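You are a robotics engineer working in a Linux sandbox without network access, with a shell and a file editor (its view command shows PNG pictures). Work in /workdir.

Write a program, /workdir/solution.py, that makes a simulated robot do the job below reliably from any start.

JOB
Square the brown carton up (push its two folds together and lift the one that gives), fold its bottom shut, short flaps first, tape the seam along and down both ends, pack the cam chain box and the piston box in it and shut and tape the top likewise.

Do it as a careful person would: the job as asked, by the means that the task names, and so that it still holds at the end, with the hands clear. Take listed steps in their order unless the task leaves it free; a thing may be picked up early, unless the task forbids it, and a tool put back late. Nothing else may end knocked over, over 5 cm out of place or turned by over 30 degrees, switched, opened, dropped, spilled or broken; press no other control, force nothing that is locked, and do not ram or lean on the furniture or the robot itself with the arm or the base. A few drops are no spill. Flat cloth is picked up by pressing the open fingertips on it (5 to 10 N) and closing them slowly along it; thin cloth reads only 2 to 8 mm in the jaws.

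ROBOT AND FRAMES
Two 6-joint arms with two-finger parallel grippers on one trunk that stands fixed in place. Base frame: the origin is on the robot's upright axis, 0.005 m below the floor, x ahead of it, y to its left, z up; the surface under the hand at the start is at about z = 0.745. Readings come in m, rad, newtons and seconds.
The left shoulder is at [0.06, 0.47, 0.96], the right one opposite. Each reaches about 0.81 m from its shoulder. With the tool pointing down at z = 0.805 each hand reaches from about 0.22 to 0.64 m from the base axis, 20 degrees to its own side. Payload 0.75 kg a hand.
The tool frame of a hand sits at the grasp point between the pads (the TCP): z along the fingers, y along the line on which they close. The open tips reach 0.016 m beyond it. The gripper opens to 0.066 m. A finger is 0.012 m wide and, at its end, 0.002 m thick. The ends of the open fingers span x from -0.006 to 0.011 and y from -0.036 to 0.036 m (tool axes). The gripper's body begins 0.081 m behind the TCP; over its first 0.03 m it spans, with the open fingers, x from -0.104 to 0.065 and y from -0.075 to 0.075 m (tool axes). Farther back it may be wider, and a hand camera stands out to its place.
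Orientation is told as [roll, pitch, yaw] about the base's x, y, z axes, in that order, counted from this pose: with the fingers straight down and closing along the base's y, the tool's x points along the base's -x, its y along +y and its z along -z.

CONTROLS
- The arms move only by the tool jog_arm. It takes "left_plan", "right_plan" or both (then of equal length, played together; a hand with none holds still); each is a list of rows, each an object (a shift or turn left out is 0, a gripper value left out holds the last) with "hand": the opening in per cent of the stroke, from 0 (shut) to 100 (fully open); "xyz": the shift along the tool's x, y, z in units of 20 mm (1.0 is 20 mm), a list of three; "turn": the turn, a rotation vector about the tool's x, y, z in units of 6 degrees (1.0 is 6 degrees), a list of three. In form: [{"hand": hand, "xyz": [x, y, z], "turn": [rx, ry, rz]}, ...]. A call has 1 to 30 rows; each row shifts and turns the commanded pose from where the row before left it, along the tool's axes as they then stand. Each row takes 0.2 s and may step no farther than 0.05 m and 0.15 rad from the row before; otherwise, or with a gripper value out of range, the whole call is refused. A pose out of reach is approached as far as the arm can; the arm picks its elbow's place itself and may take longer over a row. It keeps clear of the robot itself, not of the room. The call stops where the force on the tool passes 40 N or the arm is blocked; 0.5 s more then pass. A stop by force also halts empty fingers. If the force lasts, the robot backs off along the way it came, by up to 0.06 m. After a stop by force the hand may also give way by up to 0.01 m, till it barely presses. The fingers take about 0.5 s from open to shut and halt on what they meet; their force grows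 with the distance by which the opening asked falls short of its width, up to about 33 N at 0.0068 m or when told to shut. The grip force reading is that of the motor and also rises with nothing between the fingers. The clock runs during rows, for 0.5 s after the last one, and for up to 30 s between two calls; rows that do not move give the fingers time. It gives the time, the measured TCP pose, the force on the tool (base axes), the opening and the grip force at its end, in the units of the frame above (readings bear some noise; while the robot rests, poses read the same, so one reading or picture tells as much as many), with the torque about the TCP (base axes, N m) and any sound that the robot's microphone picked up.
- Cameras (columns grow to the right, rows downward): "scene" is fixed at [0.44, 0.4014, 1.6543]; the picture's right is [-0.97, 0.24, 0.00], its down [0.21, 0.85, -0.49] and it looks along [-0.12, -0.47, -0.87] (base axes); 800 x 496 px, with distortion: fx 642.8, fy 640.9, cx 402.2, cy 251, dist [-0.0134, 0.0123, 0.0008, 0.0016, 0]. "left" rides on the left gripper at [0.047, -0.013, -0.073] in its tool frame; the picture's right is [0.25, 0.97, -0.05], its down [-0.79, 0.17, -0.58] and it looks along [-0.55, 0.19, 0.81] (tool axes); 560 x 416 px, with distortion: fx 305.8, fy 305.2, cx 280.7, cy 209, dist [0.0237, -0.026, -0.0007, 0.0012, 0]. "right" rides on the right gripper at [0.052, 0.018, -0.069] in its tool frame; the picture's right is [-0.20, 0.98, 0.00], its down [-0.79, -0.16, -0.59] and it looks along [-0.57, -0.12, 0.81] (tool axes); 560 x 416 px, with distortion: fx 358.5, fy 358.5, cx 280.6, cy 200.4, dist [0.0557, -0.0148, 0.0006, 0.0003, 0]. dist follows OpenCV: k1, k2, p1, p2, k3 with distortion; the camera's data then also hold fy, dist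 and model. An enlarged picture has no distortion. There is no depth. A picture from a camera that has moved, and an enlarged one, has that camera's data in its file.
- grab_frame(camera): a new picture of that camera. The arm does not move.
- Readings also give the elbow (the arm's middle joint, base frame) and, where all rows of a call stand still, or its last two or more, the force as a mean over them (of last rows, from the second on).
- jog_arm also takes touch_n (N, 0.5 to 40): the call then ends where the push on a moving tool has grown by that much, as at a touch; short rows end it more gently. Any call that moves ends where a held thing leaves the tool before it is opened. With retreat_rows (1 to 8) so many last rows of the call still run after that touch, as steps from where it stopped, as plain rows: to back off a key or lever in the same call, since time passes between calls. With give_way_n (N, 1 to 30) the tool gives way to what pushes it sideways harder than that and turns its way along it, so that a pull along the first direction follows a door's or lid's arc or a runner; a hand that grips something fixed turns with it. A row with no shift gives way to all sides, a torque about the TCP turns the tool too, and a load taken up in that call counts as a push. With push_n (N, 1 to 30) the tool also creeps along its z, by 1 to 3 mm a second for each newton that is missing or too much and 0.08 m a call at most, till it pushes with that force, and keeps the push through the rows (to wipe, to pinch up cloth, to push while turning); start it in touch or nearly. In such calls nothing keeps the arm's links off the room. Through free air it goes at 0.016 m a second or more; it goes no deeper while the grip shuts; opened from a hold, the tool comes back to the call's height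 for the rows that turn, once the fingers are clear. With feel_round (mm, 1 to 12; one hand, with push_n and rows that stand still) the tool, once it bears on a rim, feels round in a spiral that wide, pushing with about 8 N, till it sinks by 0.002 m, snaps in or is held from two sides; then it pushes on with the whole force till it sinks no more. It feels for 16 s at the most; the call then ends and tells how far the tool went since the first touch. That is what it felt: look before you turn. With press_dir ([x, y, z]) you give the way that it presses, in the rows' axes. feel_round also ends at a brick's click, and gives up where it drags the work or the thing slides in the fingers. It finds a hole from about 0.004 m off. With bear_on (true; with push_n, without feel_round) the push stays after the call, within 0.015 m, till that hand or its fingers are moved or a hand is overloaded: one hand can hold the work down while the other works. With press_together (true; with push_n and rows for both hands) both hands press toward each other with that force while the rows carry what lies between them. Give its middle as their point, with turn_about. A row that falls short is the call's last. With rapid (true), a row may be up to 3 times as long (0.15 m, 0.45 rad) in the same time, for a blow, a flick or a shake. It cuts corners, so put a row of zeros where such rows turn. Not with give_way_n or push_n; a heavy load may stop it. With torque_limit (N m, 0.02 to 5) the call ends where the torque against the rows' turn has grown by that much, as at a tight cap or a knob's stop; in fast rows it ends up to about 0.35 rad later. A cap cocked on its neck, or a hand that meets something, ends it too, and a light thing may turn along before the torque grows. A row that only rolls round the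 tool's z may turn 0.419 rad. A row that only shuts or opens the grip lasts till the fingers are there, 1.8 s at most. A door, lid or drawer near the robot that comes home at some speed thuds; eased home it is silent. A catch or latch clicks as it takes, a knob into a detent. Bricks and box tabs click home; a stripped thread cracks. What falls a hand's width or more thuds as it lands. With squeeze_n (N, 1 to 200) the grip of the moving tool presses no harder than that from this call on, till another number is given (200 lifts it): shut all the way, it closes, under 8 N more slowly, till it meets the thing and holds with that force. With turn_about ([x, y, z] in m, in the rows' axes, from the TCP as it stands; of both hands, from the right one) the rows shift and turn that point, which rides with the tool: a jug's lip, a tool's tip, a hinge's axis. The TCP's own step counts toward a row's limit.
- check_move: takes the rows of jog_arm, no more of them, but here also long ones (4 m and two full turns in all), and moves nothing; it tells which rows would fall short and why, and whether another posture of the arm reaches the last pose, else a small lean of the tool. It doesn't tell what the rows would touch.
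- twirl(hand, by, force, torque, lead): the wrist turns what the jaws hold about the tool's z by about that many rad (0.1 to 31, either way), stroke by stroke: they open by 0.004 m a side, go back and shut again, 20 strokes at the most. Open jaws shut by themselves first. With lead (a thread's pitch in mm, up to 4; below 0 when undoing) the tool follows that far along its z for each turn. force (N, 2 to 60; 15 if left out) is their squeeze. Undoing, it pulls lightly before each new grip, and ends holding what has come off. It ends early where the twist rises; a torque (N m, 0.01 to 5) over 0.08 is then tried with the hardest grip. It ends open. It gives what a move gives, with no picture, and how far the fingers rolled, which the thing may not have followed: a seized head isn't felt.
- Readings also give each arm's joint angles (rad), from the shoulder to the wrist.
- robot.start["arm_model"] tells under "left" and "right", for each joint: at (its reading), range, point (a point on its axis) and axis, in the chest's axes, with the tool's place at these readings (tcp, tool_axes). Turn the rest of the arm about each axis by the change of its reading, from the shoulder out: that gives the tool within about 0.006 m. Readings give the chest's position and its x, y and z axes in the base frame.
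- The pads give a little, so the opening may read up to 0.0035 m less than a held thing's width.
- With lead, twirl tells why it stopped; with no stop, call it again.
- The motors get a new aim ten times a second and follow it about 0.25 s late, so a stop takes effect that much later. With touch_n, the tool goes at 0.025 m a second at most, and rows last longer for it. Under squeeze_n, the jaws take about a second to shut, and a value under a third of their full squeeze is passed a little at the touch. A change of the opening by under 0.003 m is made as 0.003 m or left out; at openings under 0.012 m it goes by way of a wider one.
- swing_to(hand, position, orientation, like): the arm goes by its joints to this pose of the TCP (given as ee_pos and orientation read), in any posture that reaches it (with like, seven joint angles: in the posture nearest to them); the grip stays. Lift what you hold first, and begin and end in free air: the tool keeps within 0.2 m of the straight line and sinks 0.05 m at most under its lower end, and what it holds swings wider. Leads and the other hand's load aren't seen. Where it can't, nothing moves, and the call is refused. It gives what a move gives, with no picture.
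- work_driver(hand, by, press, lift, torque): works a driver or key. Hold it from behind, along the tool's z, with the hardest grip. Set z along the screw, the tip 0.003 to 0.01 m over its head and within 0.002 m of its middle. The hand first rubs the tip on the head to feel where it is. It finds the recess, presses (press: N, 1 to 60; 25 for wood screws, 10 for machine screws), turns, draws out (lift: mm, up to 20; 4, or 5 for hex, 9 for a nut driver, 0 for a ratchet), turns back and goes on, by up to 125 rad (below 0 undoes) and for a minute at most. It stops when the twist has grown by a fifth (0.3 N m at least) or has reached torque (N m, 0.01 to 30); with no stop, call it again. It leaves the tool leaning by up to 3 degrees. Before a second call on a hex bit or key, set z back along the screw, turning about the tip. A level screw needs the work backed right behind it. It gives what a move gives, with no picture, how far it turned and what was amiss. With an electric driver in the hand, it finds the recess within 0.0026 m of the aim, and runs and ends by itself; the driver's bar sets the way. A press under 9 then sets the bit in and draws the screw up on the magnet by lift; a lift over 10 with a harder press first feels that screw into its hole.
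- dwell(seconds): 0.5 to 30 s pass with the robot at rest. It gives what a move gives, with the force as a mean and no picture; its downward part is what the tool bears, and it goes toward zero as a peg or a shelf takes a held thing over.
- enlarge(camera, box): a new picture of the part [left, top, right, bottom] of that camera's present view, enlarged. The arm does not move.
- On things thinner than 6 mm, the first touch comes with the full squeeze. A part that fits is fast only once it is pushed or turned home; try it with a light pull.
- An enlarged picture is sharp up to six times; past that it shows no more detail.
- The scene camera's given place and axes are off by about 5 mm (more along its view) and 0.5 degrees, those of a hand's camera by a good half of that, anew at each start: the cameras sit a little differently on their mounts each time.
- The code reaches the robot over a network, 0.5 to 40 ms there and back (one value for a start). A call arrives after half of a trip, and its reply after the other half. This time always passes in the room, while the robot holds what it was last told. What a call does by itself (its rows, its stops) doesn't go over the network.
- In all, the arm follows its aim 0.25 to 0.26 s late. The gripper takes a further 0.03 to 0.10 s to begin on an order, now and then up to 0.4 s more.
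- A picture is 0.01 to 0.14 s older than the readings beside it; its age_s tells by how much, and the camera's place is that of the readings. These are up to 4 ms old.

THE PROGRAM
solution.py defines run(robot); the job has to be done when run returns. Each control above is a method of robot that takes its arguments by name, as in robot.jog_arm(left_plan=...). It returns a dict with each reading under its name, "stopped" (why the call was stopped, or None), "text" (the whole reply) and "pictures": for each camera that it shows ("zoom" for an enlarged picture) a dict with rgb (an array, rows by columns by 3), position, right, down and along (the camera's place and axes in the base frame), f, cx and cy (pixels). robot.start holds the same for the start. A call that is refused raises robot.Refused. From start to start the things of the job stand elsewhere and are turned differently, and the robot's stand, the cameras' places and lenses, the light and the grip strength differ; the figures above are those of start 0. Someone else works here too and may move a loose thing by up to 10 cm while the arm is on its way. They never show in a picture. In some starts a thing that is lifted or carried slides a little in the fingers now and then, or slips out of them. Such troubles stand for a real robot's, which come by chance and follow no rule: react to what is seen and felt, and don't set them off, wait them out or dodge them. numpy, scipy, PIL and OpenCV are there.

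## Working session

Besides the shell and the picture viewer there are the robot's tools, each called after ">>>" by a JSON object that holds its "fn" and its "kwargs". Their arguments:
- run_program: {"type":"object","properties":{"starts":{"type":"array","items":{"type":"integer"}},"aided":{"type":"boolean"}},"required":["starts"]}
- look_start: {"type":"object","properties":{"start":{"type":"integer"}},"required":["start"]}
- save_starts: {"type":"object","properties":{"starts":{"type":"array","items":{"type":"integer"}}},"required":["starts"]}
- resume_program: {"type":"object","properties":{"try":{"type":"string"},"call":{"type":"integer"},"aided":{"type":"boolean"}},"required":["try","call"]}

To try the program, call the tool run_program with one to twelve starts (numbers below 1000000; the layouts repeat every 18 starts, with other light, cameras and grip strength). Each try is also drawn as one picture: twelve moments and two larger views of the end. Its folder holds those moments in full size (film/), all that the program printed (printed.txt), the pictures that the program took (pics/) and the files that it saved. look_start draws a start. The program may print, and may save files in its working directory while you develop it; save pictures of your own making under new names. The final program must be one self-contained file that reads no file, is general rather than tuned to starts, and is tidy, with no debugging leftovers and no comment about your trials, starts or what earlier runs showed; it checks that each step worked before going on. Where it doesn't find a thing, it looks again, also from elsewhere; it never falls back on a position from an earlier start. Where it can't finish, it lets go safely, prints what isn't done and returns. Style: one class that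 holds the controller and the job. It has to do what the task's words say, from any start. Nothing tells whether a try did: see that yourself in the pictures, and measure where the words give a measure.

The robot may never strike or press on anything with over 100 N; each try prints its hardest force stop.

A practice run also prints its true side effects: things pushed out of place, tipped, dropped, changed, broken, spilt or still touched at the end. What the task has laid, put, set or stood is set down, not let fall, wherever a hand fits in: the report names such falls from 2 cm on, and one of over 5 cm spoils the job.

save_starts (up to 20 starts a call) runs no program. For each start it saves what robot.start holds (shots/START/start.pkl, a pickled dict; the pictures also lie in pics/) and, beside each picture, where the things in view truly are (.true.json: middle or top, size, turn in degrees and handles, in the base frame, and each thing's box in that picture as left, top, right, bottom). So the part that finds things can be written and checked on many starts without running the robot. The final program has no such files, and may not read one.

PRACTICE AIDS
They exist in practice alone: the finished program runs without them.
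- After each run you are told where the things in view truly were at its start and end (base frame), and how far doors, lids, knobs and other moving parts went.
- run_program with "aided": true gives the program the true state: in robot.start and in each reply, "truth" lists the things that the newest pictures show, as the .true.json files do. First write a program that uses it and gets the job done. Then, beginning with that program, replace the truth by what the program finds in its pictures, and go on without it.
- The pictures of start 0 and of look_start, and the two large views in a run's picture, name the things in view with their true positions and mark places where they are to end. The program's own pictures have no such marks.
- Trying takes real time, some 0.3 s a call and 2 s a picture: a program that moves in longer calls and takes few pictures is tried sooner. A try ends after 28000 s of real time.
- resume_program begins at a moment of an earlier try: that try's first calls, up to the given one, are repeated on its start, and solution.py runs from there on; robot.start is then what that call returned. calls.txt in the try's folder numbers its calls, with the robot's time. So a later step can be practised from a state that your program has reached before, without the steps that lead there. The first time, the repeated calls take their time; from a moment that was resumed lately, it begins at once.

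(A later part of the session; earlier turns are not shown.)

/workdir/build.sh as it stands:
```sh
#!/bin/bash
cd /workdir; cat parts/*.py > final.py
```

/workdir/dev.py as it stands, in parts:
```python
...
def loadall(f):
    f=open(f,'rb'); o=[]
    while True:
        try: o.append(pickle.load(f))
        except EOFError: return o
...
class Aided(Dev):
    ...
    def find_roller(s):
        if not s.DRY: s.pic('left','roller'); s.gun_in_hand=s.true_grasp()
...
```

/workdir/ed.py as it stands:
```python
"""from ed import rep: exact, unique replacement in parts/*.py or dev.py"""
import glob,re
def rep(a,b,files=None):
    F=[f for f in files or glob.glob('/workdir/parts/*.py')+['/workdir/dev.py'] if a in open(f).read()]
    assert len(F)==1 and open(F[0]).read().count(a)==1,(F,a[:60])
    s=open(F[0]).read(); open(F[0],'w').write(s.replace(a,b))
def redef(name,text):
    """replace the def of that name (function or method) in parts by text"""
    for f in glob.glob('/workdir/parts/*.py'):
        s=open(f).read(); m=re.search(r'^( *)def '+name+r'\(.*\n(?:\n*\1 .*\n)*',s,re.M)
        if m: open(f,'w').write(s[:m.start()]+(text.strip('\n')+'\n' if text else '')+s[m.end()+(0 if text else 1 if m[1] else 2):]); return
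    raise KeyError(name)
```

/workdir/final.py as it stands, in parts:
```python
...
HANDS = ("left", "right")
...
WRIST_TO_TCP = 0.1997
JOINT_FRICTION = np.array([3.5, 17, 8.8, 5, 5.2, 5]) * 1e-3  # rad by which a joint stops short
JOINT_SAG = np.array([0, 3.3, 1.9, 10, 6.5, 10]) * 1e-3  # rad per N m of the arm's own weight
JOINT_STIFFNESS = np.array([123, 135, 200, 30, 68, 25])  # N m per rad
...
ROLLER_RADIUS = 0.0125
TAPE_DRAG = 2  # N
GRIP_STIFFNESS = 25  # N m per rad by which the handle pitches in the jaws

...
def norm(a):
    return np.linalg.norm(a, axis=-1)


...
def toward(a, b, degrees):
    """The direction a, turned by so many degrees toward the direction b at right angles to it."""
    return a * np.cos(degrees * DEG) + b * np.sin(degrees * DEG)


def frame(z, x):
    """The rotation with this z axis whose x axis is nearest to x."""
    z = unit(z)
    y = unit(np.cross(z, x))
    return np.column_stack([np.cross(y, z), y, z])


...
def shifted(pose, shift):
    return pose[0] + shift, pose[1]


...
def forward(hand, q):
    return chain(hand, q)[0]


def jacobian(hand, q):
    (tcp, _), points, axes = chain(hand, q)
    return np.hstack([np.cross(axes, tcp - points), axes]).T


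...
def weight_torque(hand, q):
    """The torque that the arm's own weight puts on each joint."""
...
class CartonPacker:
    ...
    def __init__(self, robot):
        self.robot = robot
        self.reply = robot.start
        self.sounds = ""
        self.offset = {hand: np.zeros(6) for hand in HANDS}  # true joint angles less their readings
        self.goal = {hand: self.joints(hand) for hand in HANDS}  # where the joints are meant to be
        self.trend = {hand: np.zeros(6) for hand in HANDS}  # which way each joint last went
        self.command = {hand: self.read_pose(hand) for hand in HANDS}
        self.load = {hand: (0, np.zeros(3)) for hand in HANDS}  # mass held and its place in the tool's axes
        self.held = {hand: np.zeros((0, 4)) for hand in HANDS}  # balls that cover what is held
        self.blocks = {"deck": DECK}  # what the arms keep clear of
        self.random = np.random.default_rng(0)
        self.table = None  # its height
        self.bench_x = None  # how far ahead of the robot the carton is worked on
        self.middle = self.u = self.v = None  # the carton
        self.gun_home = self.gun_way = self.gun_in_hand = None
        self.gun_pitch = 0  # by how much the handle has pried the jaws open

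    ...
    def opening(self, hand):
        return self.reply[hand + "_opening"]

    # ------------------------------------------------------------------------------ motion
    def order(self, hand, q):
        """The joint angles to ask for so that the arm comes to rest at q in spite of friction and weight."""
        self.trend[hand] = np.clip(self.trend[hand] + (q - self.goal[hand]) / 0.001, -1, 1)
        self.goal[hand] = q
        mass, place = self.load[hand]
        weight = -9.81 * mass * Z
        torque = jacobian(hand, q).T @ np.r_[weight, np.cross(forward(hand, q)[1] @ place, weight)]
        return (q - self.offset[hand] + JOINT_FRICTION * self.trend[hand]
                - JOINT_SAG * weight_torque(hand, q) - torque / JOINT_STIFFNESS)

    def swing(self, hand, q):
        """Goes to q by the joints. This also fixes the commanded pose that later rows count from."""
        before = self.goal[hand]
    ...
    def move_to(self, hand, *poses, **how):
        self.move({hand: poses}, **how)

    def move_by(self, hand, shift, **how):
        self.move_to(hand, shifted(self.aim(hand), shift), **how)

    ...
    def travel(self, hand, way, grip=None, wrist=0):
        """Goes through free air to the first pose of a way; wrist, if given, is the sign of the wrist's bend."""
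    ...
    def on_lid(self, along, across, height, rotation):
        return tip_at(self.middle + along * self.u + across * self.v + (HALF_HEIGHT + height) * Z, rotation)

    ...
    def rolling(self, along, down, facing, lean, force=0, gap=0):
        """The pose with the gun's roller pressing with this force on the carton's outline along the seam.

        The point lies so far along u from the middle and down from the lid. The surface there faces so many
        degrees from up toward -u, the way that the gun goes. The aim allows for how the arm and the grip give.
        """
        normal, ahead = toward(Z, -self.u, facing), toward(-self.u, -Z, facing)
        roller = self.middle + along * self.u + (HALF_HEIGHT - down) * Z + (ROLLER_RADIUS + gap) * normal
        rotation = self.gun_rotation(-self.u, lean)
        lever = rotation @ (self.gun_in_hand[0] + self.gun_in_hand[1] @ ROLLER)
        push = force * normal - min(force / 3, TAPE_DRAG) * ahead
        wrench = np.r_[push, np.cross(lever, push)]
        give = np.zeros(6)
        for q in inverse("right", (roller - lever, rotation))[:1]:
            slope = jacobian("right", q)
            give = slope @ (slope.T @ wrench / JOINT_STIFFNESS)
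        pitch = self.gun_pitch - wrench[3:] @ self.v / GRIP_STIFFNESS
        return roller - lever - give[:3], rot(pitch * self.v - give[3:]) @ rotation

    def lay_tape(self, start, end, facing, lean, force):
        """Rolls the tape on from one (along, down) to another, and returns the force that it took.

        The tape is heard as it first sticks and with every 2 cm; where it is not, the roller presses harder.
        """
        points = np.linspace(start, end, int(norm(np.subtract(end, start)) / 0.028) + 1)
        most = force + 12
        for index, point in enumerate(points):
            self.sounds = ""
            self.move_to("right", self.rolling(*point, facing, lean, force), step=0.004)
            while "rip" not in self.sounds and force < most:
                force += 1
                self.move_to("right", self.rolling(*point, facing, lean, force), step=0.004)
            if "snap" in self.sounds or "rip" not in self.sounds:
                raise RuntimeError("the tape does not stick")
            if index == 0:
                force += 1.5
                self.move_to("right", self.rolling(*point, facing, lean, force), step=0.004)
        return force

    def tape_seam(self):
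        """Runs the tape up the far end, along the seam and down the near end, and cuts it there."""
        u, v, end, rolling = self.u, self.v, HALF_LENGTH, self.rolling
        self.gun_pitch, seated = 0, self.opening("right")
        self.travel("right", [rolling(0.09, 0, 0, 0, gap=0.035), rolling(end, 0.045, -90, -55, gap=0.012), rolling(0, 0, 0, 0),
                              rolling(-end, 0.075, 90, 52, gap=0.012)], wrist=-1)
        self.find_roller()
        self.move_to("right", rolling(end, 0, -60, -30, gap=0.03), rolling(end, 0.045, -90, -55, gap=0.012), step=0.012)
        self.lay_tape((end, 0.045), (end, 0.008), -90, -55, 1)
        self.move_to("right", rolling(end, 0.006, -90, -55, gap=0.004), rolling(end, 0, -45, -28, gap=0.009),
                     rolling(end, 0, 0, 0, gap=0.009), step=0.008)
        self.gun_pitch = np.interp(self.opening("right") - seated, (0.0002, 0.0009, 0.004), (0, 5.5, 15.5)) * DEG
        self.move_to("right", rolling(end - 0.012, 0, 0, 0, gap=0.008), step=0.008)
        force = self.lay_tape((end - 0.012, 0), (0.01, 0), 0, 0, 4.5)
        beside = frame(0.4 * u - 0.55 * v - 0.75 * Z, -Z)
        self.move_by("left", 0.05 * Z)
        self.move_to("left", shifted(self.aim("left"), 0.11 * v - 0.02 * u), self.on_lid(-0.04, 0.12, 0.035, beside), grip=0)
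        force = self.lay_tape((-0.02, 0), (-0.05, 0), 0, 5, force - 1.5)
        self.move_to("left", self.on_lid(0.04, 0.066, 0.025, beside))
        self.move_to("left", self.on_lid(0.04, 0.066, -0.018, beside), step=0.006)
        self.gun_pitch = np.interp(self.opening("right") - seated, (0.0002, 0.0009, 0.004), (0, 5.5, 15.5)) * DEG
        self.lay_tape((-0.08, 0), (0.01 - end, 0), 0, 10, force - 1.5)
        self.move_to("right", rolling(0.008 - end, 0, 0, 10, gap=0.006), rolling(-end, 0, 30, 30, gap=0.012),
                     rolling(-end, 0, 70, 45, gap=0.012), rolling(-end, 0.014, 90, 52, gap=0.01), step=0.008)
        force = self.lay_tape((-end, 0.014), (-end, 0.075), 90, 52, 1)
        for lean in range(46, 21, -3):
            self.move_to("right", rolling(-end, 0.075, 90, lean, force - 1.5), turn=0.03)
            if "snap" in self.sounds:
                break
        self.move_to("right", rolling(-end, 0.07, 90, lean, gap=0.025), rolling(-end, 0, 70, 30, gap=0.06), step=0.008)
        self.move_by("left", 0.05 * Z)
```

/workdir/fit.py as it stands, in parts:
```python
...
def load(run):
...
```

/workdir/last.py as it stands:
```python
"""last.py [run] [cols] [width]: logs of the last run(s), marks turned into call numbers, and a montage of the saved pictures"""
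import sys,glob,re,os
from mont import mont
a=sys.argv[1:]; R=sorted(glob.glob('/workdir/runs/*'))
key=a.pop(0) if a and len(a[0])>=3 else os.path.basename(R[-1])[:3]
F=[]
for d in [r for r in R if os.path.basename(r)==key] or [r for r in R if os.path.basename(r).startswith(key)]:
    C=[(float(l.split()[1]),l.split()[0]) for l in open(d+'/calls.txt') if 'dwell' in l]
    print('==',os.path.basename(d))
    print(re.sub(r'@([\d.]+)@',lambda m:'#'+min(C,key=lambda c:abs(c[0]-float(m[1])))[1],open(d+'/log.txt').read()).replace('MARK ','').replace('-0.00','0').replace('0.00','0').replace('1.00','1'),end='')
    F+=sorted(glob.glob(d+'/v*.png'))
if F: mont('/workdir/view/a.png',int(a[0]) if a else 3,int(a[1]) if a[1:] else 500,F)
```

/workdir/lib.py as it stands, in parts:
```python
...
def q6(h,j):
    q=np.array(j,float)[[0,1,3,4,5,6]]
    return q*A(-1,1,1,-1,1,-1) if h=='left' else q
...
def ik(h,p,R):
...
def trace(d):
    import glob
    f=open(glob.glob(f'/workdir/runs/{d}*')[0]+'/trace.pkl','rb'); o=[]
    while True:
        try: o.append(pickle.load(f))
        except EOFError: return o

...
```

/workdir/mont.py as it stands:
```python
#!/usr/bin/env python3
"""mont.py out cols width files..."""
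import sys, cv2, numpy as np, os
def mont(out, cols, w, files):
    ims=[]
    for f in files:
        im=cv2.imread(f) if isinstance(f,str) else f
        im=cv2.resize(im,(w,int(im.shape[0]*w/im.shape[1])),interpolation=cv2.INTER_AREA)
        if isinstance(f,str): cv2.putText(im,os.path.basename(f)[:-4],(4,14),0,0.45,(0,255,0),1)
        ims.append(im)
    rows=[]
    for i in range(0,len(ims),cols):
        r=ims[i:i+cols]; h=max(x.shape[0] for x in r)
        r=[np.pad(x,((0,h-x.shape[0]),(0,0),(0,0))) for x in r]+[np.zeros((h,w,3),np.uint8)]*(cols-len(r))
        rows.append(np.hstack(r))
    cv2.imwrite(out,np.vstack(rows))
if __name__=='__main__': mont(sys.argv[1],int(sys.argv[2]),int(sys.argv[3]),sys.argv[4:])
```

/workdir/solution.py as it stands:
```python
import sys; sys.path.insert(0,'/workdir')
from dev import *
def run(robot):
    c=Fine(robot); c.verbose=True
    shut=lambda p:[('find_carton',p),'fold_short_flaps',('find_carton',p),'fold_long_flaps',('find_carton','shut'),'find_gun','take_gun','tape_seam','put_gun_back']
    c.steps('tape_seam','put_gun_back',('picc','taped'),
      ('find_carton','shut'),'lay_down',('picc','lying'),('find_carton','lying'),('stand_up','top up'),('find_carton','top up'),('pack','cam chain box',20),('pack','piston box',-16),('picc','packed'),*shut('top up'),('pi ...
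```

View /workdir/view/a.png

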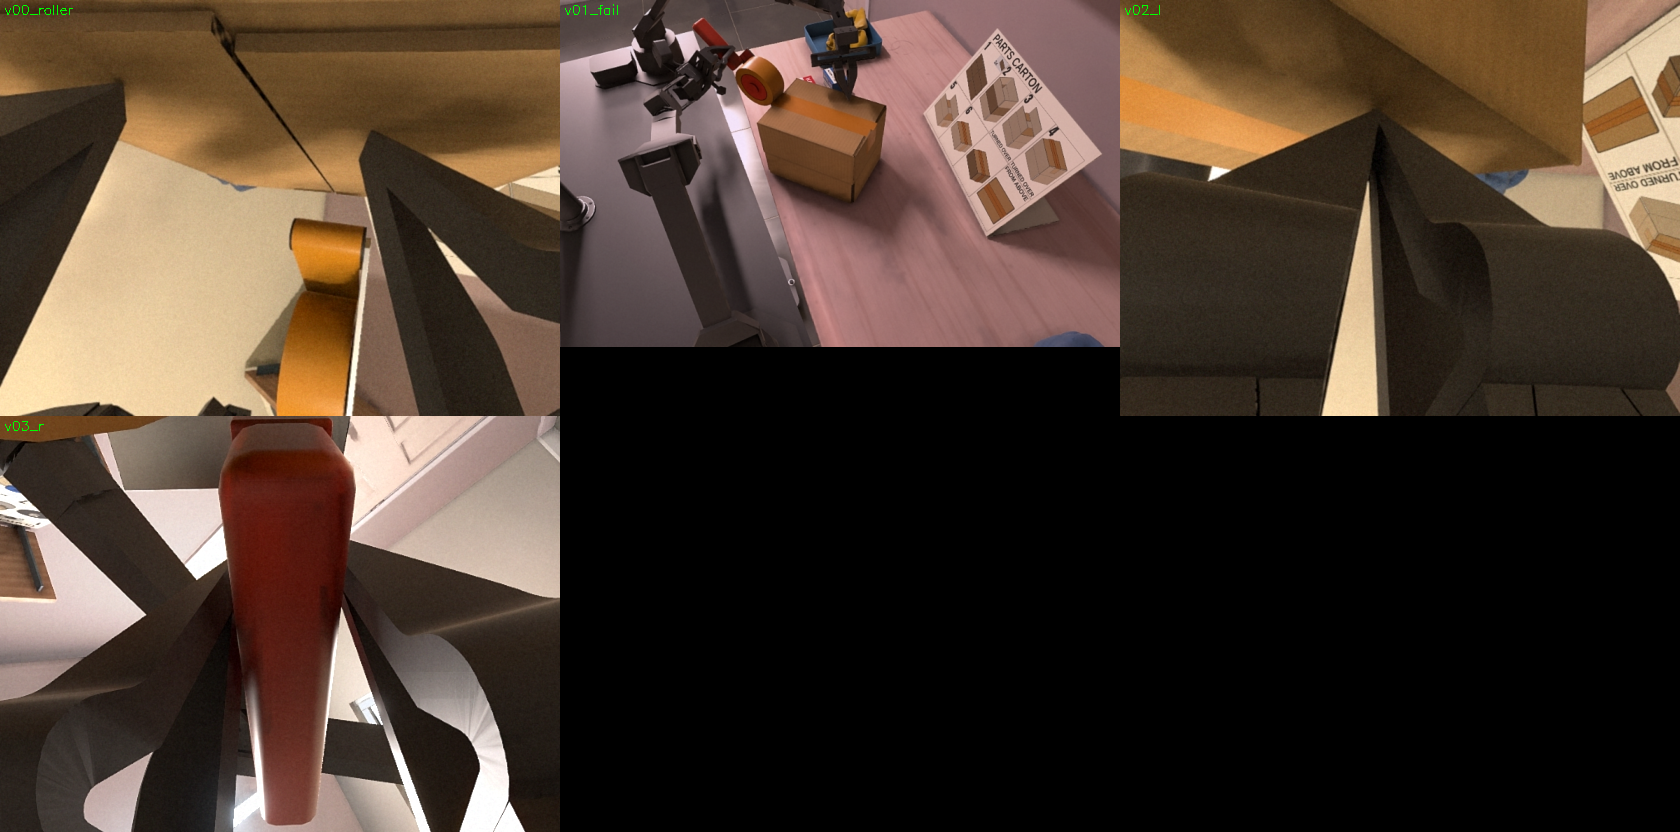

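```bash
cd /workdir && cat idf2.py; ls runs/*/tr*.pkl | tr '\n' ' '; sed -n 1,60p ctl.py
```

```text
from lib import *
def grav(h,q):
    p,R,pts,ax=fk(h,q,True); s,e,w=pts[0],pts[2],pts[3]
    ms=[(1,.8,s+(e-s)*.69),(2,.32,e+(w-e)*.35),(3,.41,e+(w-e)*.84),(4,.115,w+R[:,2]*.047),(5,.6,w+R@A(-.025,0,.11))]
    return np.array([sum(a@np.cross(c-o,-9.81*m*Z) for k,m,c in ms if k>=j) for j,(o,a) in enumerate(zip(pts,ax))])
if __name__=='__main__':
 for run in ('015_start14','015_start5','015_start12'):
  T=trace(run)
  for h in SH:
    rows=[]; prev=None
    for cmd,r,kw in T:
        qm=q6(h,r[h+'_joint angles']); S=ik(h,*cmd[h])
        if not S: continue
        qc=min(S,key=lambda a:abs(a-qm).sum())
        if prev is not None and abs(qc-prev).max()>1e-4:
            q=min(ik(h,A(*r[h+'_ee_pos']),from_rpy(r[h+'_orientation'])),key=lambda a:abs(a-qm).sum())
            p,R,pts,ax=fk(h,q,True)
            J=np.array([np.r_[np.cross(a,pts[-1]-o),a] for o,a in zip(pts,ax)]).T
            rows.append((q-qc,qc-prev,grav(h,q),J.T@np.r_[r[h+'_wrist_force'],r[h+'_ft_torque']],q-qm))
        prev=qc
    e,dq,G,tau,dd=[np.array([r[i] for r in rows]) for i in range(5)]
    print(run,h,len(e),'ik-vs-joint',dd.mean(0)*1e3,dd.std(0)*1e3)
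    for j in range(6):
        m=abs(dq[:,j])>.08
        M=np.c_[np.sign(dq[m,j]),G[m,j],np.ones(m.sum())]; x=np.linalg.lstsq(M,e[m,j],rcond=None)[0]
        M2=np.c_[tau[m,j],G[m,j],np.ones(m.sum())]; x2=np.linalg.lstsq(M2,e[m,j],rcond=None)[0]
        print('  j',j,'fric,grav,off',(x*1e3).round(1),'res',((e[m,j]-M@x).std()*1e3).round(1),'| tau',(x2*1e3).round(1),((e[m,j]-M2@x2).std()*1e3).round(1),'G',G[m,j].mean().round(2),G[m,j].std().round(2))
runs/008_start14/trace.pkl runs/009_start14/trace.pkl runs/010_start14/trace.pkl runs/011_start14/trace.pkl runs/012_start14/trace.pkl runs/013_start14/trace.pkl runs/014_start14/trace.pkl runs/015_start12/trace.pkl runs/015_start14/trace.pkl runs/015_start5/trace.pkl runs/016_start14/tr2.pkl runs/017_start14/tr2.pkl runs/018_start14/tr2.pkl runs/019_start14/tr2.pkl runs/020_start14/tr2.pkl runs/021_start14/tr2.pkl runs/022_start14/tr2.pkl runs/023_start14/tr2.pkl runs/024_start14/tr2.pkl runs/025_start14/tr2.pkl runs/026_start14/tr2.pkl runs/027_start14/tr2.pkl runs/028_start14/tr2.pkl runs/029_start14/tr2.pkl runs/030_start14/tr2.pkl runs/031_start14/tr2.pkl runs/032_start14/tr2.pkl runs/033_start14/tr2.pkl runs/034_start14/tr2.pkl runs/035_start14/tr2.pkl runs/036_start14/tr2.pkl runs/037_start14/tr2.pkl runs/038_start14/tr2.pkl runs/039_start14/tr2.pkl """Dev controller in true (calibrated) space with friction and sag feed-forward."""
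from lib import *
from idf2 import grav
import glob,os
FRIC=A(3.5,17,8.8,5,5.2,5)*1e-3; SAG=A(0,3.3,1.9,10,6.5,10)*1e-3; KJ=A(123,135,200,30,68,25)
OFF={14:{'left':A(5.8,0,-3.2,-5.1,-4.7,-14.7),'right':A(17.4,.1,-4.9,-52.5,-4.4,-25.4)},
     5:{'left':A(17.7,-5.8,-.6,-39.5,7.2,-33.8),'right':A(10.6,-4.4,-5.6,-32.6,14.3,-3.1)},
     12:{'left':A(-10,19,-4,27.3,8.8,-34.9),'right':A(16.4,15.4,-.3,-60.1,14.5,-13.2)}}
fm=lambda v,n=0:'('+' '.join(f'{x:.{n}f}' for x in v)+')'
class Stop(Exception): pass
class C2(Ctl):
    KEEP=('cmd','goal','sgn','bias','off','TT','mem','load')
    def __init__(s,robot):
        s.robot=robot; s.r=robot.start; s.n=0
        s.start=int(os.getcwd().split('start')[-1])
        if s.r['time_s']==0:
            s.off={h:OFF.get(s.start,{h:np.zeros(6)})[h]*1e-3 for h in SH}; s.TT={}; s.mem={}; s.load={h:None for h in SH}
            s.cmd={h:s.read(h) for h in SH}; s.goal={h:s.q(h) for h in SH}; s.sgn={h:np.zeros(6) for h in SH}; s.bias={h:np.zeros(6) for h in SH}
            s.took(s.r); s.scene()
            for h in SH: s.swing(h,s.goal[h])
        else:
            for d in sorted(glob.glob(f'/workdir/runs/*start{s.start}/tr2.pkl'))[::-1]:
                m=[t for t in tr2(d) if abs(s.r['time_s']-t[1]['time_s'])<.06 and ('left_ee_pos' not in s.r or max(abs(A(*s.r[h+'_ee_pos'])-t[1][h+'_ee_pos']).max() for h in SH)<.0006)]
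                if m: s.__dict__.update(m[-1][0]); s.r=m[-1][1]; print('state from',d); break
            else: raise RuntimeError('no state')
    def took(s,r):
        s.r=r
        for t in r.get('truth',[]): s.TT[t['name']]=dict(t,time=r['time_s'])
        s.save()
    def save(s): pickle.dump(({k:getattr(s,k) for k in s.KEEP},{k:v for k,v in s.r.items() if k!='pictures'}),open('tr2.pkl','ab'))
    def T(s,name):
        for n,t in s.TT.items():
            if n.endswith(name): return t
    def read(s,h): return np.array(s.r[h+'_ee_pos']),from_rpy(s.r[h+'_orientation'])
    def q(s,h):
        q=q6(h,s.r[h+'_joint angles']); p,R=s.read(h); p0,Rq=fk(h,q); J=jac(h,q)
        return q+np.linalg.solve(J.T@J+1e-3*np.eye(6),J.T@np.r_[p-p0,lg(R@Rq.T)])+s.off[h]
    def pose(s,h): return fk(h,s.q(h))
    def aim(s,h): return fk(h,s.goal[h])
    def order(s,h,q):
        """The pose to command so that the joints truly come to q."""
        s.sgn[h]=np.clip(s.sgn[h]+(q-s.goal[h])/.001,-1,1); s.goal[h]=q
        c=q-s.off[h]-SAG*grav(h,q)+FRIC*s.sgn[h]+s.bias[h]
        if s.load[h]:
            m,o=s.load[h]; f=-9.81*m*Z; c=c-jac(h,q).T@np.r_[f,np.cross(fk(h,q)[1]@o,f)]/KJ
        return c
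    def swing(s,h,q):
        c=s.order(h,q); p,R=fk(h,c); j=c*A(-1,1,1,-1,1,-1) if h=='left' else c
        r=s.robot.swing_to(hand=h,position=p.tolist(),orientation=to_rpy(R).tolist(),like=np.insert(j,2,0).tolist()); s.cmd[h]=(p,R); s.took(r)
    def ext(s,h):
        """Outside force on the tool, judged by how far the joints lag."""
        q=s.q(h); J=jac(h,q)[:3]; w=1/A(.25,.45,.55,.15,.2,.15)
        return np.linalg.lstsq(J.T*w[:,None],KJ*(q-s.goal[h])*w,rcond=None)[0]
    def show(s,h,tag=''):
        p,R=s.pose(h); c,Rc=s.aim(h)
        print(f"{tag} t={s.r['time_s']} {h[0]} p={fm(p*1e3)} e={fm((p-c)*1e3)} r={fm(lg(R@Rc.T)/D)} X={fm(s.ext(h))} F={fm(s.F(h))} o={s.r[h+'_opening']*1e3:.1f}")
    def play(s,Q,grip=None,**kw):
        """Q: per hand a list of true joint vectors, equally long."""
        n=len(next(iter(Q.values()))); rows={h:[] for h in Q}; states=[]
        for i in range(n):
```

```bash
cd /workdir && python3 - <<'E'
from dev import *
import lib
rows=[]
for run in ('015_start14','015_start5','015_start12'):
  T=lib.trace(run)
  for h in HANDS:
    R=[];prev=None
    for cmd,r,kw in T:
        qm=lib.q6(h,r[h+'_joint angles']); S=lib.ik(h,*cmd[h])
        if not S: continue
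        qc=min(S,key=lambda a:abs(a-qm).sum())
        if prev is not None and abs(qc-prev).max()>1e-4: R.append((qm-qc,qc-prev,weight_torque(h,qm)))
        prev=qc
    e,dq,G=[np.array([r[i] for r in R]) for i in range(3)]
    for j in (1,2):
        m=abs(dq[:,j])>.08; s=np.sign(dq[m,j]); M=np.c_[s,s*abs(G[m,j]),G[m,j]]; x=np.linalg.lstsq(M,e[m,j],rcond=None)[0]
        print(run,h,j,m.sum(),(x*1e3).round(1),((e[m,j]-M@x).std()*1e3).round(1),G[m,j].min().round(1),G[m,j].max().round(1))
R={h:[] for h in HANDS}
for f in glob.glob('runs/*14/tr2.pkl'):
    prev=None
    for st,r in loadall(f):
        for h in HANDS:
            if prev and h+'_joint angles' in r and abs(st['goal'][h]-prev['goal'][h]).max()>.2:
                q=lib.q6(h,r[h+'_joint angles'])+st['off'][h]
                R[h].append((q-st['goal'][h]-st['bias'][h],st['sgn'][h],weight_torque(h,q),np.full(6,bool(st.get('load',{}).get(h)))))
        prev=st
for h in HANDS:
    e,s,G,L=[np.array([r[i] for r in R[h]]) for i in range(4)]
    for ld in (0,1):
      for j in (1,):
        for lo in np.arange(1,9,1.):
            o=[]
            for sg in (-1,1):
                m=(G[:,j]>lo)&(G[:,j]<lo+1)&(s[:,j]==sg)&(L[:,0]==ld)
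                o.append(f'{m.sum()}:{np.median(e[m,j])*1e3:.1f}' if m.sum() else '-')
            if o!=['-','-']: print(h,ld,j,lo,*o)
E
```

```text
015_start14 left 1 37 [-8.6 -1.6  3.4] 2.0 1.4 9.0
015_start14 left 2 40 [-8.  -0.5  1.9] 3.5 2.0 4.0
015_start14 right 1 38 [-9.2 -1.8  3.6] 2.0 1.8 8.5
015_start14 right 2 40 [-6.  -0.8  2. ] 2.3 2.0 4.0
015_start5 left 1 40 [-11.1  -1.2   3.5] 2.2 1.5 9.0
015_start5 left 2 41 [-6.8 -0.7  1.8] 2.6 2.0 4.0
015_start5 right 1 42 [-9.5 -2.   3.6] 2.3 2.0 8.4
015_start5 right 2 44 [-5.6 -1.   2. ] 2.4 2.0 3.8
015_start12 left 1 43 [-11.5  -1.6   3.6] 2.1 1.5 9.1
015_start12 left 2 40 [ 2.1 -3.1  1.9] 3.3 2.4 4.1
015_start12 right 1 48 [-13.2  -1.2   3.6] 2.2 2.0 8.3
015_start12 right 2 41 [-7.9 -0.7  2.2] 3.1 2.0 4.0
left 0 1 2.0 1:-5.6 -
left 0 1 3.0 2:3.6 2:-160.0
left 0 1 4.0 7:-0.1 1:6.9
left 0 1 5.0 11:-2.4 16:-2.4
left 0 1 6.0 7:1.8 12:-7.9
left 0 1 7.0 1:-14.1 7:-5.1
left 0 1 8.0 1:-17.8 8:-7.1
right 0 1 3.0 4:-15.5 -
right 0 1 4.0 12:-2.9 9:-2.0
right 0 1 5.0 10:-1.5 17:-3.1
right 0 1 6.0 7:3.2 21:-7.3
right 1 1 3.0 2:1.7 -
right 1 1 4.0 1:6.4 2:-461.6
right 1 1 5.0 10:-2.9 6:-7.7
right 1 1 6.0 8:8.3 9:-3.4
right 1 1 7.0 1:-12.7 3:-8.8
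right 1 1 8.0 - 1:-23.1
```

```bash
cd /workdir && python3 - <<'E'
from dev import *
import lib
R=[]
for run in ('015_start14','015_start5','015_start12'):
  T=lib.trace(run)
  for h in HANDS:
    prev=None
    for cmd,r,kw in T:
        qm=lib.q6(h,r[h+'_joint angles']); S=lib.ik(h,*cmd[h])
        if not S: continue
        qc=min(S,key=lambda a:abs(a-qm).sum())
        if prev is not None and abs(qc-prev).max()>1e-4: R.append((qm-qc,qc-prev,weight_torque(h,qm)))
        prev=qc
e,dq,G=[np.array([r[i] for r in R]) for i in range(3)]
for j in range(6):
    m=(abs(dq[:,j])>.08)&(abs(e).max(1)<.08); s=np.sign(dq[m,j]); M=np.c_[s,s*abs(G[m,j]),G[m,j]]; x=np.linalg.lstsq(M,e[m,j],rcond=None)[0]
    print(j,m.sum(),(x*1e3).round(2),((e[m,j]-M@x).std()*1e3).round(1),G[m,j].min().round(1),G[m,j].max().round(1), (x*JOINT_STIFFNESS[j]).round(2))
E
```

```text
0 264 [-3.59  0.    0.  ] 1.7 0.0 0.0 [-0.44  0.    0.  ]
1 246 [-10.65  -1.54   3.53] 2.5 1.4 9.1 [-1.44 -0.21  0.48]
2 244 [-5.87 -0.97  1.95] 3.0 2.0 4.1 [-1.17 -0.19  0.39]
3 281 [-3.76 -4.89  9.7 ] 5.5 -0.7 0.7 [-0.11 -0.15  0.29]
4 277 [-4.94 -2.12  5.65] 3.1 -0.7 0.7 [-0.34 -0.14  0.38]
5 311 [-5.33  5.42  8.56] 5.2 -0.1 0.1 [-0.13  0.14  0.21]
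```

```bash
cd /workdir
python3 - <<'E'
from ed import *
rep("JOINT_FRICTION = np.array([3.5, 17, 8.8, 5, 5.2, 5]) * 1e-3  # rad by which a joint stops short\n","JOINT_FRICTION = np.array([3.6, 10.8, 5.9, 3.5, 4.8, 5]) * 1e-3  # rad by which an unloaded joint stops short\nLOAD_FRICTION = 0.2  # the share of its load that a joint loses to friction\n")
rep("np.array([0, 3.3, 1.9, 10, 6.5, 10])","np.array([0, 3.5, 1.95, 9.7, 5.7, 8.6])")
redef('order','''
    def order(self, hand, q):
        """The joint angles to ask for so that the arm comes to rest at q in spite of friction and weight."""
        self.trend[hand] = np.clip(self.trend[hand] + (q - self.goal[hand]) / 0.001, -1, 1)
        self.goal[hand] = q
        mass, place = self.load[hand]
        weight = -9.81 * mass * Z
        own = weight_torque(hand, q)
        carried = jacobian(hand, q).T @ np.r_[weight, np.cross(forward(hand, q)[1] @ place, weight)]
        friction = JOINT_FRICTION + LOAD_FRICTION * abs(own + carried) / JOINT_STIFFNESS
        return q - self.offset[hand] + friction * self.trend[hand] - JOINT_SAG * own - carried / JOINT_STIFFNESS
''')
rep("TAPE_DRAG = 2  # N\n","")
rep("normal, ahead = toward(Z, -self.u, facing), toward(-self.u, -Z, facing)","normal = toward(Z, -self.u, facing)")
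rep("""        push = force * normal - min(force / 3, TAPE_DRAG) * ahead
        wrench = np.r_[push, np.cross(lever, push)]
""","""        wrench = force * np.r_[normal, np.cross(lever, normal)]
""")
rep("pitch = self.gun_pitch - wrench[3:] @ self.v / GRIP_STIFFNESS","pitch = self.gun_pitch - np.cross(lever, force * normal - 1.4 * Z) @ self.v / GRIP_STIFFNESS")
redef('lay_tape','''
    def pried(self):
        """The angle by which the handle has twisted the jaws open."""
        return np.interp(self.opening("right") - self.handle_width, (0.0002, 0.0009, 0.004), (0, 5.5, 15.5)) * DEG

    def lay_tape(self, start, end, facing, lean, force):
        """Rolls the tape on from one (along, down) to another.

        The tape is heard as it first sticks and with every 2 cm; where it is not, the roller presses harder.
        """
        most, pried, heard = force + 9, self.pried(), ""
        for index, point in enumerate(np.linspace(start, end, max(int(norm(np.subtract(end, start)) / 0.03), 1) + 1)):
            self.sounds = ""
            self.move_to("right", self.rolling(*point, facing, lean, force), step=0.004)
            while "rip" not in self.sounds and force < most and self.pried() < pried + 2 * DEG:
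                force += 1
                self.move_to("right", self.rolling(*point, facing, lean, force), step=0.004)
            if index == 0:
                force += 1.5
                self.move_to("right", self.rolling(*point, facing, lean, force), step=0.004)
            heard += self.sounds
            if "snap" in heard:
                raise RuntimeError("the tape tore")
        if "rip" not in heard:
            raise RuntimeError("the tape does not stick")
        return force
''')
redef('tape_seam','''
    def tape_seam(self):
        """Runs the tape up the far end, along the seam and down the near end, and cuts it there."""
        u, v, end, rolling = self.u, self.v, HALF_LENGTH, self.rolling
        self.gun_pitch, self.handle_width = 0, self.opening("right")
        self.travel("right", [rolling(0.09, 0, 0, 0, gap=0.035), rolling(end, 0.045, -90, -55, gap=0.012), rolling(0, 0, 0, 0),
                              rolling(-end, 0.062, 90, 54, gap=0.012)], wrist=-1)
        self.find_roller()
        self.move_to("right", rolling(end, 0, -60, -30, gap=0.03), rolling(end, 0.045, -90, -55, gap=0.012), step=0.012)
        self.lay_tape((end, 0.045), (end, 0.008), -90, -55, 2)
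        self.move_to("right", rolling(end, 0.006, -90, -55, gap=0.004), rolling(end, 0, -45, -28, gap=0.009),
                     rolling(end, 0, 0, 0, gap=0.009), step=0.008)
        self.gun_pitch = self.pried()
        self.move_to("right", rolling(end - 0.012, 0, 0, 5, gap=0.008), step=0.008)
        self.lay_tape((end - 0.012, 0), (0.01, 0), 0, 5, 5)
        beside = frame(0.4 * u - 0.55 * v - 0.75 * Z, -Z)
        self.move_by("left", 0.05 * Z)
        self.move_to("left", shifted(self.aim("left"), 0.11 * v - 0.02 * u), self.on_lid(-0.04, 0.12, 0.035, beside), grip=0)
        self.lay_tape((-0.02, 0), (-0.055, 0), 0, 8, 5)
        self.move_to("left", self.on_lid(0.04, 0.066, 0.025, beside))
        self.move_to("left", self.on_lid(0.04, 0.066, -0.018, beside), step=0.006)
        self.gun_pitch = self.pried()
        self.lay_tape((-0.085, 0), (0.011 - end, 0), 0, 10, 5)
        self.move_to("right", rolling(0.01 - end, 0, 0, 10, gap=0.006), rolling(-end, 0, 30, 30, gap=0.012),
                     rolling(-end, 0, 70, 45, gap=0.012), rolling(-end, 0.016, 90, 54, gap=0.01), step=0.008)
        force = self.lay_tape((-end, 0.016), (-end, 0.062), 90, 54, 2)
        for lean in range(46, 21, -3):
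            self.move_to("right", rolling(-end, 0.062, 90, lean, force - 1.5), turn=0.03)
            if "snap" in self.sounds:
                break
        self.move_to("right", rolling(-end, 0.06, 90, lean, gap=0.025), rolling(-end, 0, 70, 30, gap=0.06), step=0.008)
        self.move_by("left", 0.05 * Z)
''')
rep("self.gun_home = self.gun_way = self.gun_in_hand = None","self.gun_home = self.gun_way = self.gun_in_hand = self.handle_width = None")
E
python3 dry.py 043 107
```

```text
 tape_seam  r.arm:10 l.arm:9; put_gun_back  r.table:-19 r.gun:-25; pack  l.table:-8 l.piston:11 l.cam:4; pack  l.table:-5 l.piston:3; take_gun  r.table:1 r.gun:-31; tape_seam  r.arm:11 l.arm:9; put_gun_back  r.table:-19 r.gun:-25;dry ok
```

>>> {"fn": "resume_program", "kwargs": {"try": "043_start14", "call": 107, "aided": true}}

```text
start 14: the program ran to its end; ended at 412 s after 37 calls; force stops 0; side effects: parts carton back bottom is still touched; carton gun is still touched; picture: runs/047_start14/film.png
truly, at the start (base frame, m): brown carton middle [0.39, -0.14, 0.749], turned -87.0 degrees; cam chain box middle [0.37, 0.198, 0.761], turned -102.0 degrees; brown carton inside top [0.346, -0.142, 0.836], turned -87.0 degrees; piston box middle [0.479, 0.224, 0.773], turned -32.0 degrees; brown carton left wall middle [0.389, -0.105, 0.756], turned to 2.0 degrees (shut 90.0, open 0.0); brown carton left bottom flap middle [0.299, -0.109, 0.756], turned to 0.0 degrees (shut 90.0, open 0.0); brown carton front bottom flap middle [0.297, -0.145, 0.749], turned to 0.0 degrees (shut 90.0, open 0.0); brown carton left top flap middle [0.479, -0.101, 0.756], turned to 0.0 degrees (shut 90.0, open 0.0); brown carton front top flap middle [0.484, -0.136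, 0.749], turned to 0.0 degrees (shut 90.0, open 0.0); brown carton back wall middle [0.398, -0.31, 0.759], turned to 178.0 degrees (shut 90.0, open 0.0); brown carton back bottom flap middle [0.305, -0.314, 0.759], turned to 0.0 degrees (shut 90.0, open 0.0); brown carton back top flap middle [0.492, -0.306, 0.759], turned to 0.0 degrees (shut 90.0, open 0.0); brown carton right wall middle [0.4, -0.345, 0.752], turned to 2.0 degrees (shut 90.0, open 0.0); brown carton right bottom flap middle [0.31, -0.349, 0.752], turned to -0.0 degrees (shut 90.0, open 0.0); brown carton right top flap middle [0.49, -0.341, 0.752], turned to -0.0 degrees (shut 90.0, open 0.0); red tape gun middle [0.438, -0.503, 0.776], turned -14.0 degrees
truly, at the end (base frame, m): brown carton middle [0.314, -0.086, 0.884], turned -50.0 degrees; cam chain box middle [0.447, 0.243, 0.761], turned -90.0 degrees; brown carton inside top [0.38, -0.029, 0.928], turned -50.0 degrees; piston box middle [0.533, 0.24, 0.773], turned -90.0 degrees; brown carton back bottom flap middle [0.417, -0.006, 0.934], turned to 90.3 degrees (shut 90.0, open 0.0); brown carton back wall middle [0.45, 0.022, 0.884], turned to 92.3 degrees (shut 90.0, open 0.0); brown carton right bottom flap middle [0.434, -0.091, 0.93], turned to 91.2 degrees (shut 90.0, open 0.0); red tape gun middle [0.253, 0.136, 0.993], turned -51.0 degrees; brown carton front bottom flap middle [0.346, -0.058, 0.934], turned to 90.3 degrees (shut 90.0, open 0.0); brown carton right wall middle [0.461, -0.124, 0.884], turned to 87.7 degrees (shut 90.0, open 0.0); brown carton left bottom flap middle [0.329, 0.027, 0.928], turned to 92.9 degrees (shut 90.0, open 0.0); brown carton right top flap middle [0.461, -0.125, 0.794], turned to -0.0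 degrees (shut 90.0, open 0.0); brown carton front top flap middle [0.314, -0.085, 0.79], turned to 1.6 degrees (shut 90.0, open 0.0); carton leaflet middle [0.775, -0.204, 0.88], turned -101.0 degrees
truly, parts that move: brown carton left wall turns from 90 (shut) to 0 (open) degrees: 2 at the start, 2 to 87.8 on the way, 87.7 at the end; brown carton left bottom flap turns from 90 (shut) to 0 (open) degrees: 0 at the start, 0 to 94.9 on the way, 92.9 at the end; brown carton front bottom flap turns from 90 (shut) to 0 (open) degrees: 0 at the start, 0 to 90.4 on the way, 90.3 at the end; brown carton left top flap turns from 90 (shut) to 0 (open) degrees: 0 at the start, 0 to 0 on the way, 0 at the end; brown carton front top flap turns from 90 (shut) to 0 (open) degrees: 0 at the start, 0 to 1.7 on the way, 1.6 at the end; brown carton back wall turns from 90 (shut) to 0 (open) degrees: 178 at the start, 92.2 to 178 on the way, 92.3 at the end; brown carton back bottom flap turns from 90 (shut) to 0 (open) degrees: 0 at the start, 0 to 90.3 on the way, 90.3 at the end; brown carton back top flap turns from 90 (shut) to 0 (open) degrees: 0 at the start, 0 to 0 on the way, 0 at the end
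```

```bash
cd /workdir && python3 last.py 3 560 | sed 's/roller//;s/  */ /g;s/ Ft[-0-9.]*//'
```

```text
== 047_start14
from 043_start14
 grasp (62 -15 -3) 1.4 -17.3 
 1 (149 -4 -45) b-55 d-0.2 x63 T-0.35 o21.8 r(1 -0 2)14N 
 2 (137 -3 -46) b-55 d0.7 x62 T-0.46 o21.8 r(6 -2 3)24N 
 3 (137 -6 -50) b-54 d0.9 x62 T-0.66 o21.8 r(7 -3 2)19N r
 4 (137 -7 -53) b-53 d1.8 x62 T-0.80 o21.8 r(10 -4 3)11N (382 -27 885)-50 
 5 (136 -5 -19) b-53 d1.8 x62 T-0.76 o21.9 r(8 -1 1)17N t(0 -0.01 -1) rr
 6 (128 -0 16) b-5 d0.8 x62 T-0.01 o21.8 r(1 3 -0)15N (382 -28 884)-50 t(0 0 -1) 
 7 (125 -2 21) b1 d1.1 x62 T0.01 o21.8 r(-0 2 0)14N 
 8 (112 -3 21) b5 d0.4 x62 T0.10 o21.8 r(-0 1 0)15N 
 9 (110 -3 11) b5 d-0.3 x62 T0.16 o21.8 r(-1 -2 18)11N r
 10 (109 -4 11) b5 d-0.8 x62 T0.20 o21.8 r(-0 -3 23)11N 
 11 (84 -1 11) b6 d0.0 x61 T-0.03 o21.8 r(5 -0 23)12N r
 12 (49 -1 11) b6 d-0.0 x62 T-0.08 o21.8 r(5 -1 23)11N rr
 13 (13 -2 10) b5 d-0.4 x62 T-0.05 o21.8 r(5 -2 22)13N rr
 739 l(-1 -2 2)9N 
 740 l(-1 1 -1)20N b[94 91 90 90] 
 14 (-17 -1 11) b9 d0.3 x62 T-0.06 o21.8 r(3 -1 17)14N r
 15 (-18 -1 11) b9 d-0.1 x62 T0 o21.8 r(2 -1 23)17N 
 16 (-51 -1 11) b9 d-0.0 x62 T-0.14 o21.8 r(5 -2 23)13N r
 742 l(-2 -1 -1)29N 
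 743 l(2 -4 21)24N t[0 0 2 1] (381 -29 884)-50 
 17 (-82 -1 11) b10 d-0.0 x61 T-0.11 o21.8 r(5 -0 18)15N r
 18 (-83 -2 11) b10 d-0.3 x61 T-0.06 o21.8 r(4 -1 23)19N 
 19 (-110 -1 11) b10 d-0.4 x61 T-0.22 o21.8 r(5 -2 24)15N (381 -30 884)-50 r
 20 (-148 -2 -6) b51 d0.4 x59 T0.50 o21.8 r(1 -1 3)26N b[93 91 90 90] (382 -30 884)-50 
 21 (-150 -3 -12) b54 d-0.2 x59 T0.52 o21.8 r(-0 -2 3)25N 
 22 (-136 0 -15) b54 d-0.7 x60 T0.60 o21.8 r(-2 -2 1)32N 
 23 (-137 1 -16) b53 d-1.9 x60 T0.76 o21.8 r(-3 -3 2)21N (382 -31 884)-50 
 24 (-136 2 -16) b53 d-2.3 x60 T0.82 o22.1 r(-5 -4 2)13N (382 -32 884)-50 
 25 (-136 2 -17) b53 d-3.5 x60 T1 o22.2 r(-6 -5 3)9N 
 26 (-136 4 -22) b51 d-5.5 x60 T0.93 o22.7 r(-5 -5 1)3N 
 27 (-135 5 -25) b51 d-7.5 x61 T0.95 o23.4 r(-7 -6 1)10N 
 28 (-136 7 -73) b50 d-8.4 x62 T0.88 o23.4 r(-6 -5 2)6N 
FAIL tape_seam the tape does not stick [748, 721]
 l(3 -5 21)18N r(-6 -5 2)6N 
```

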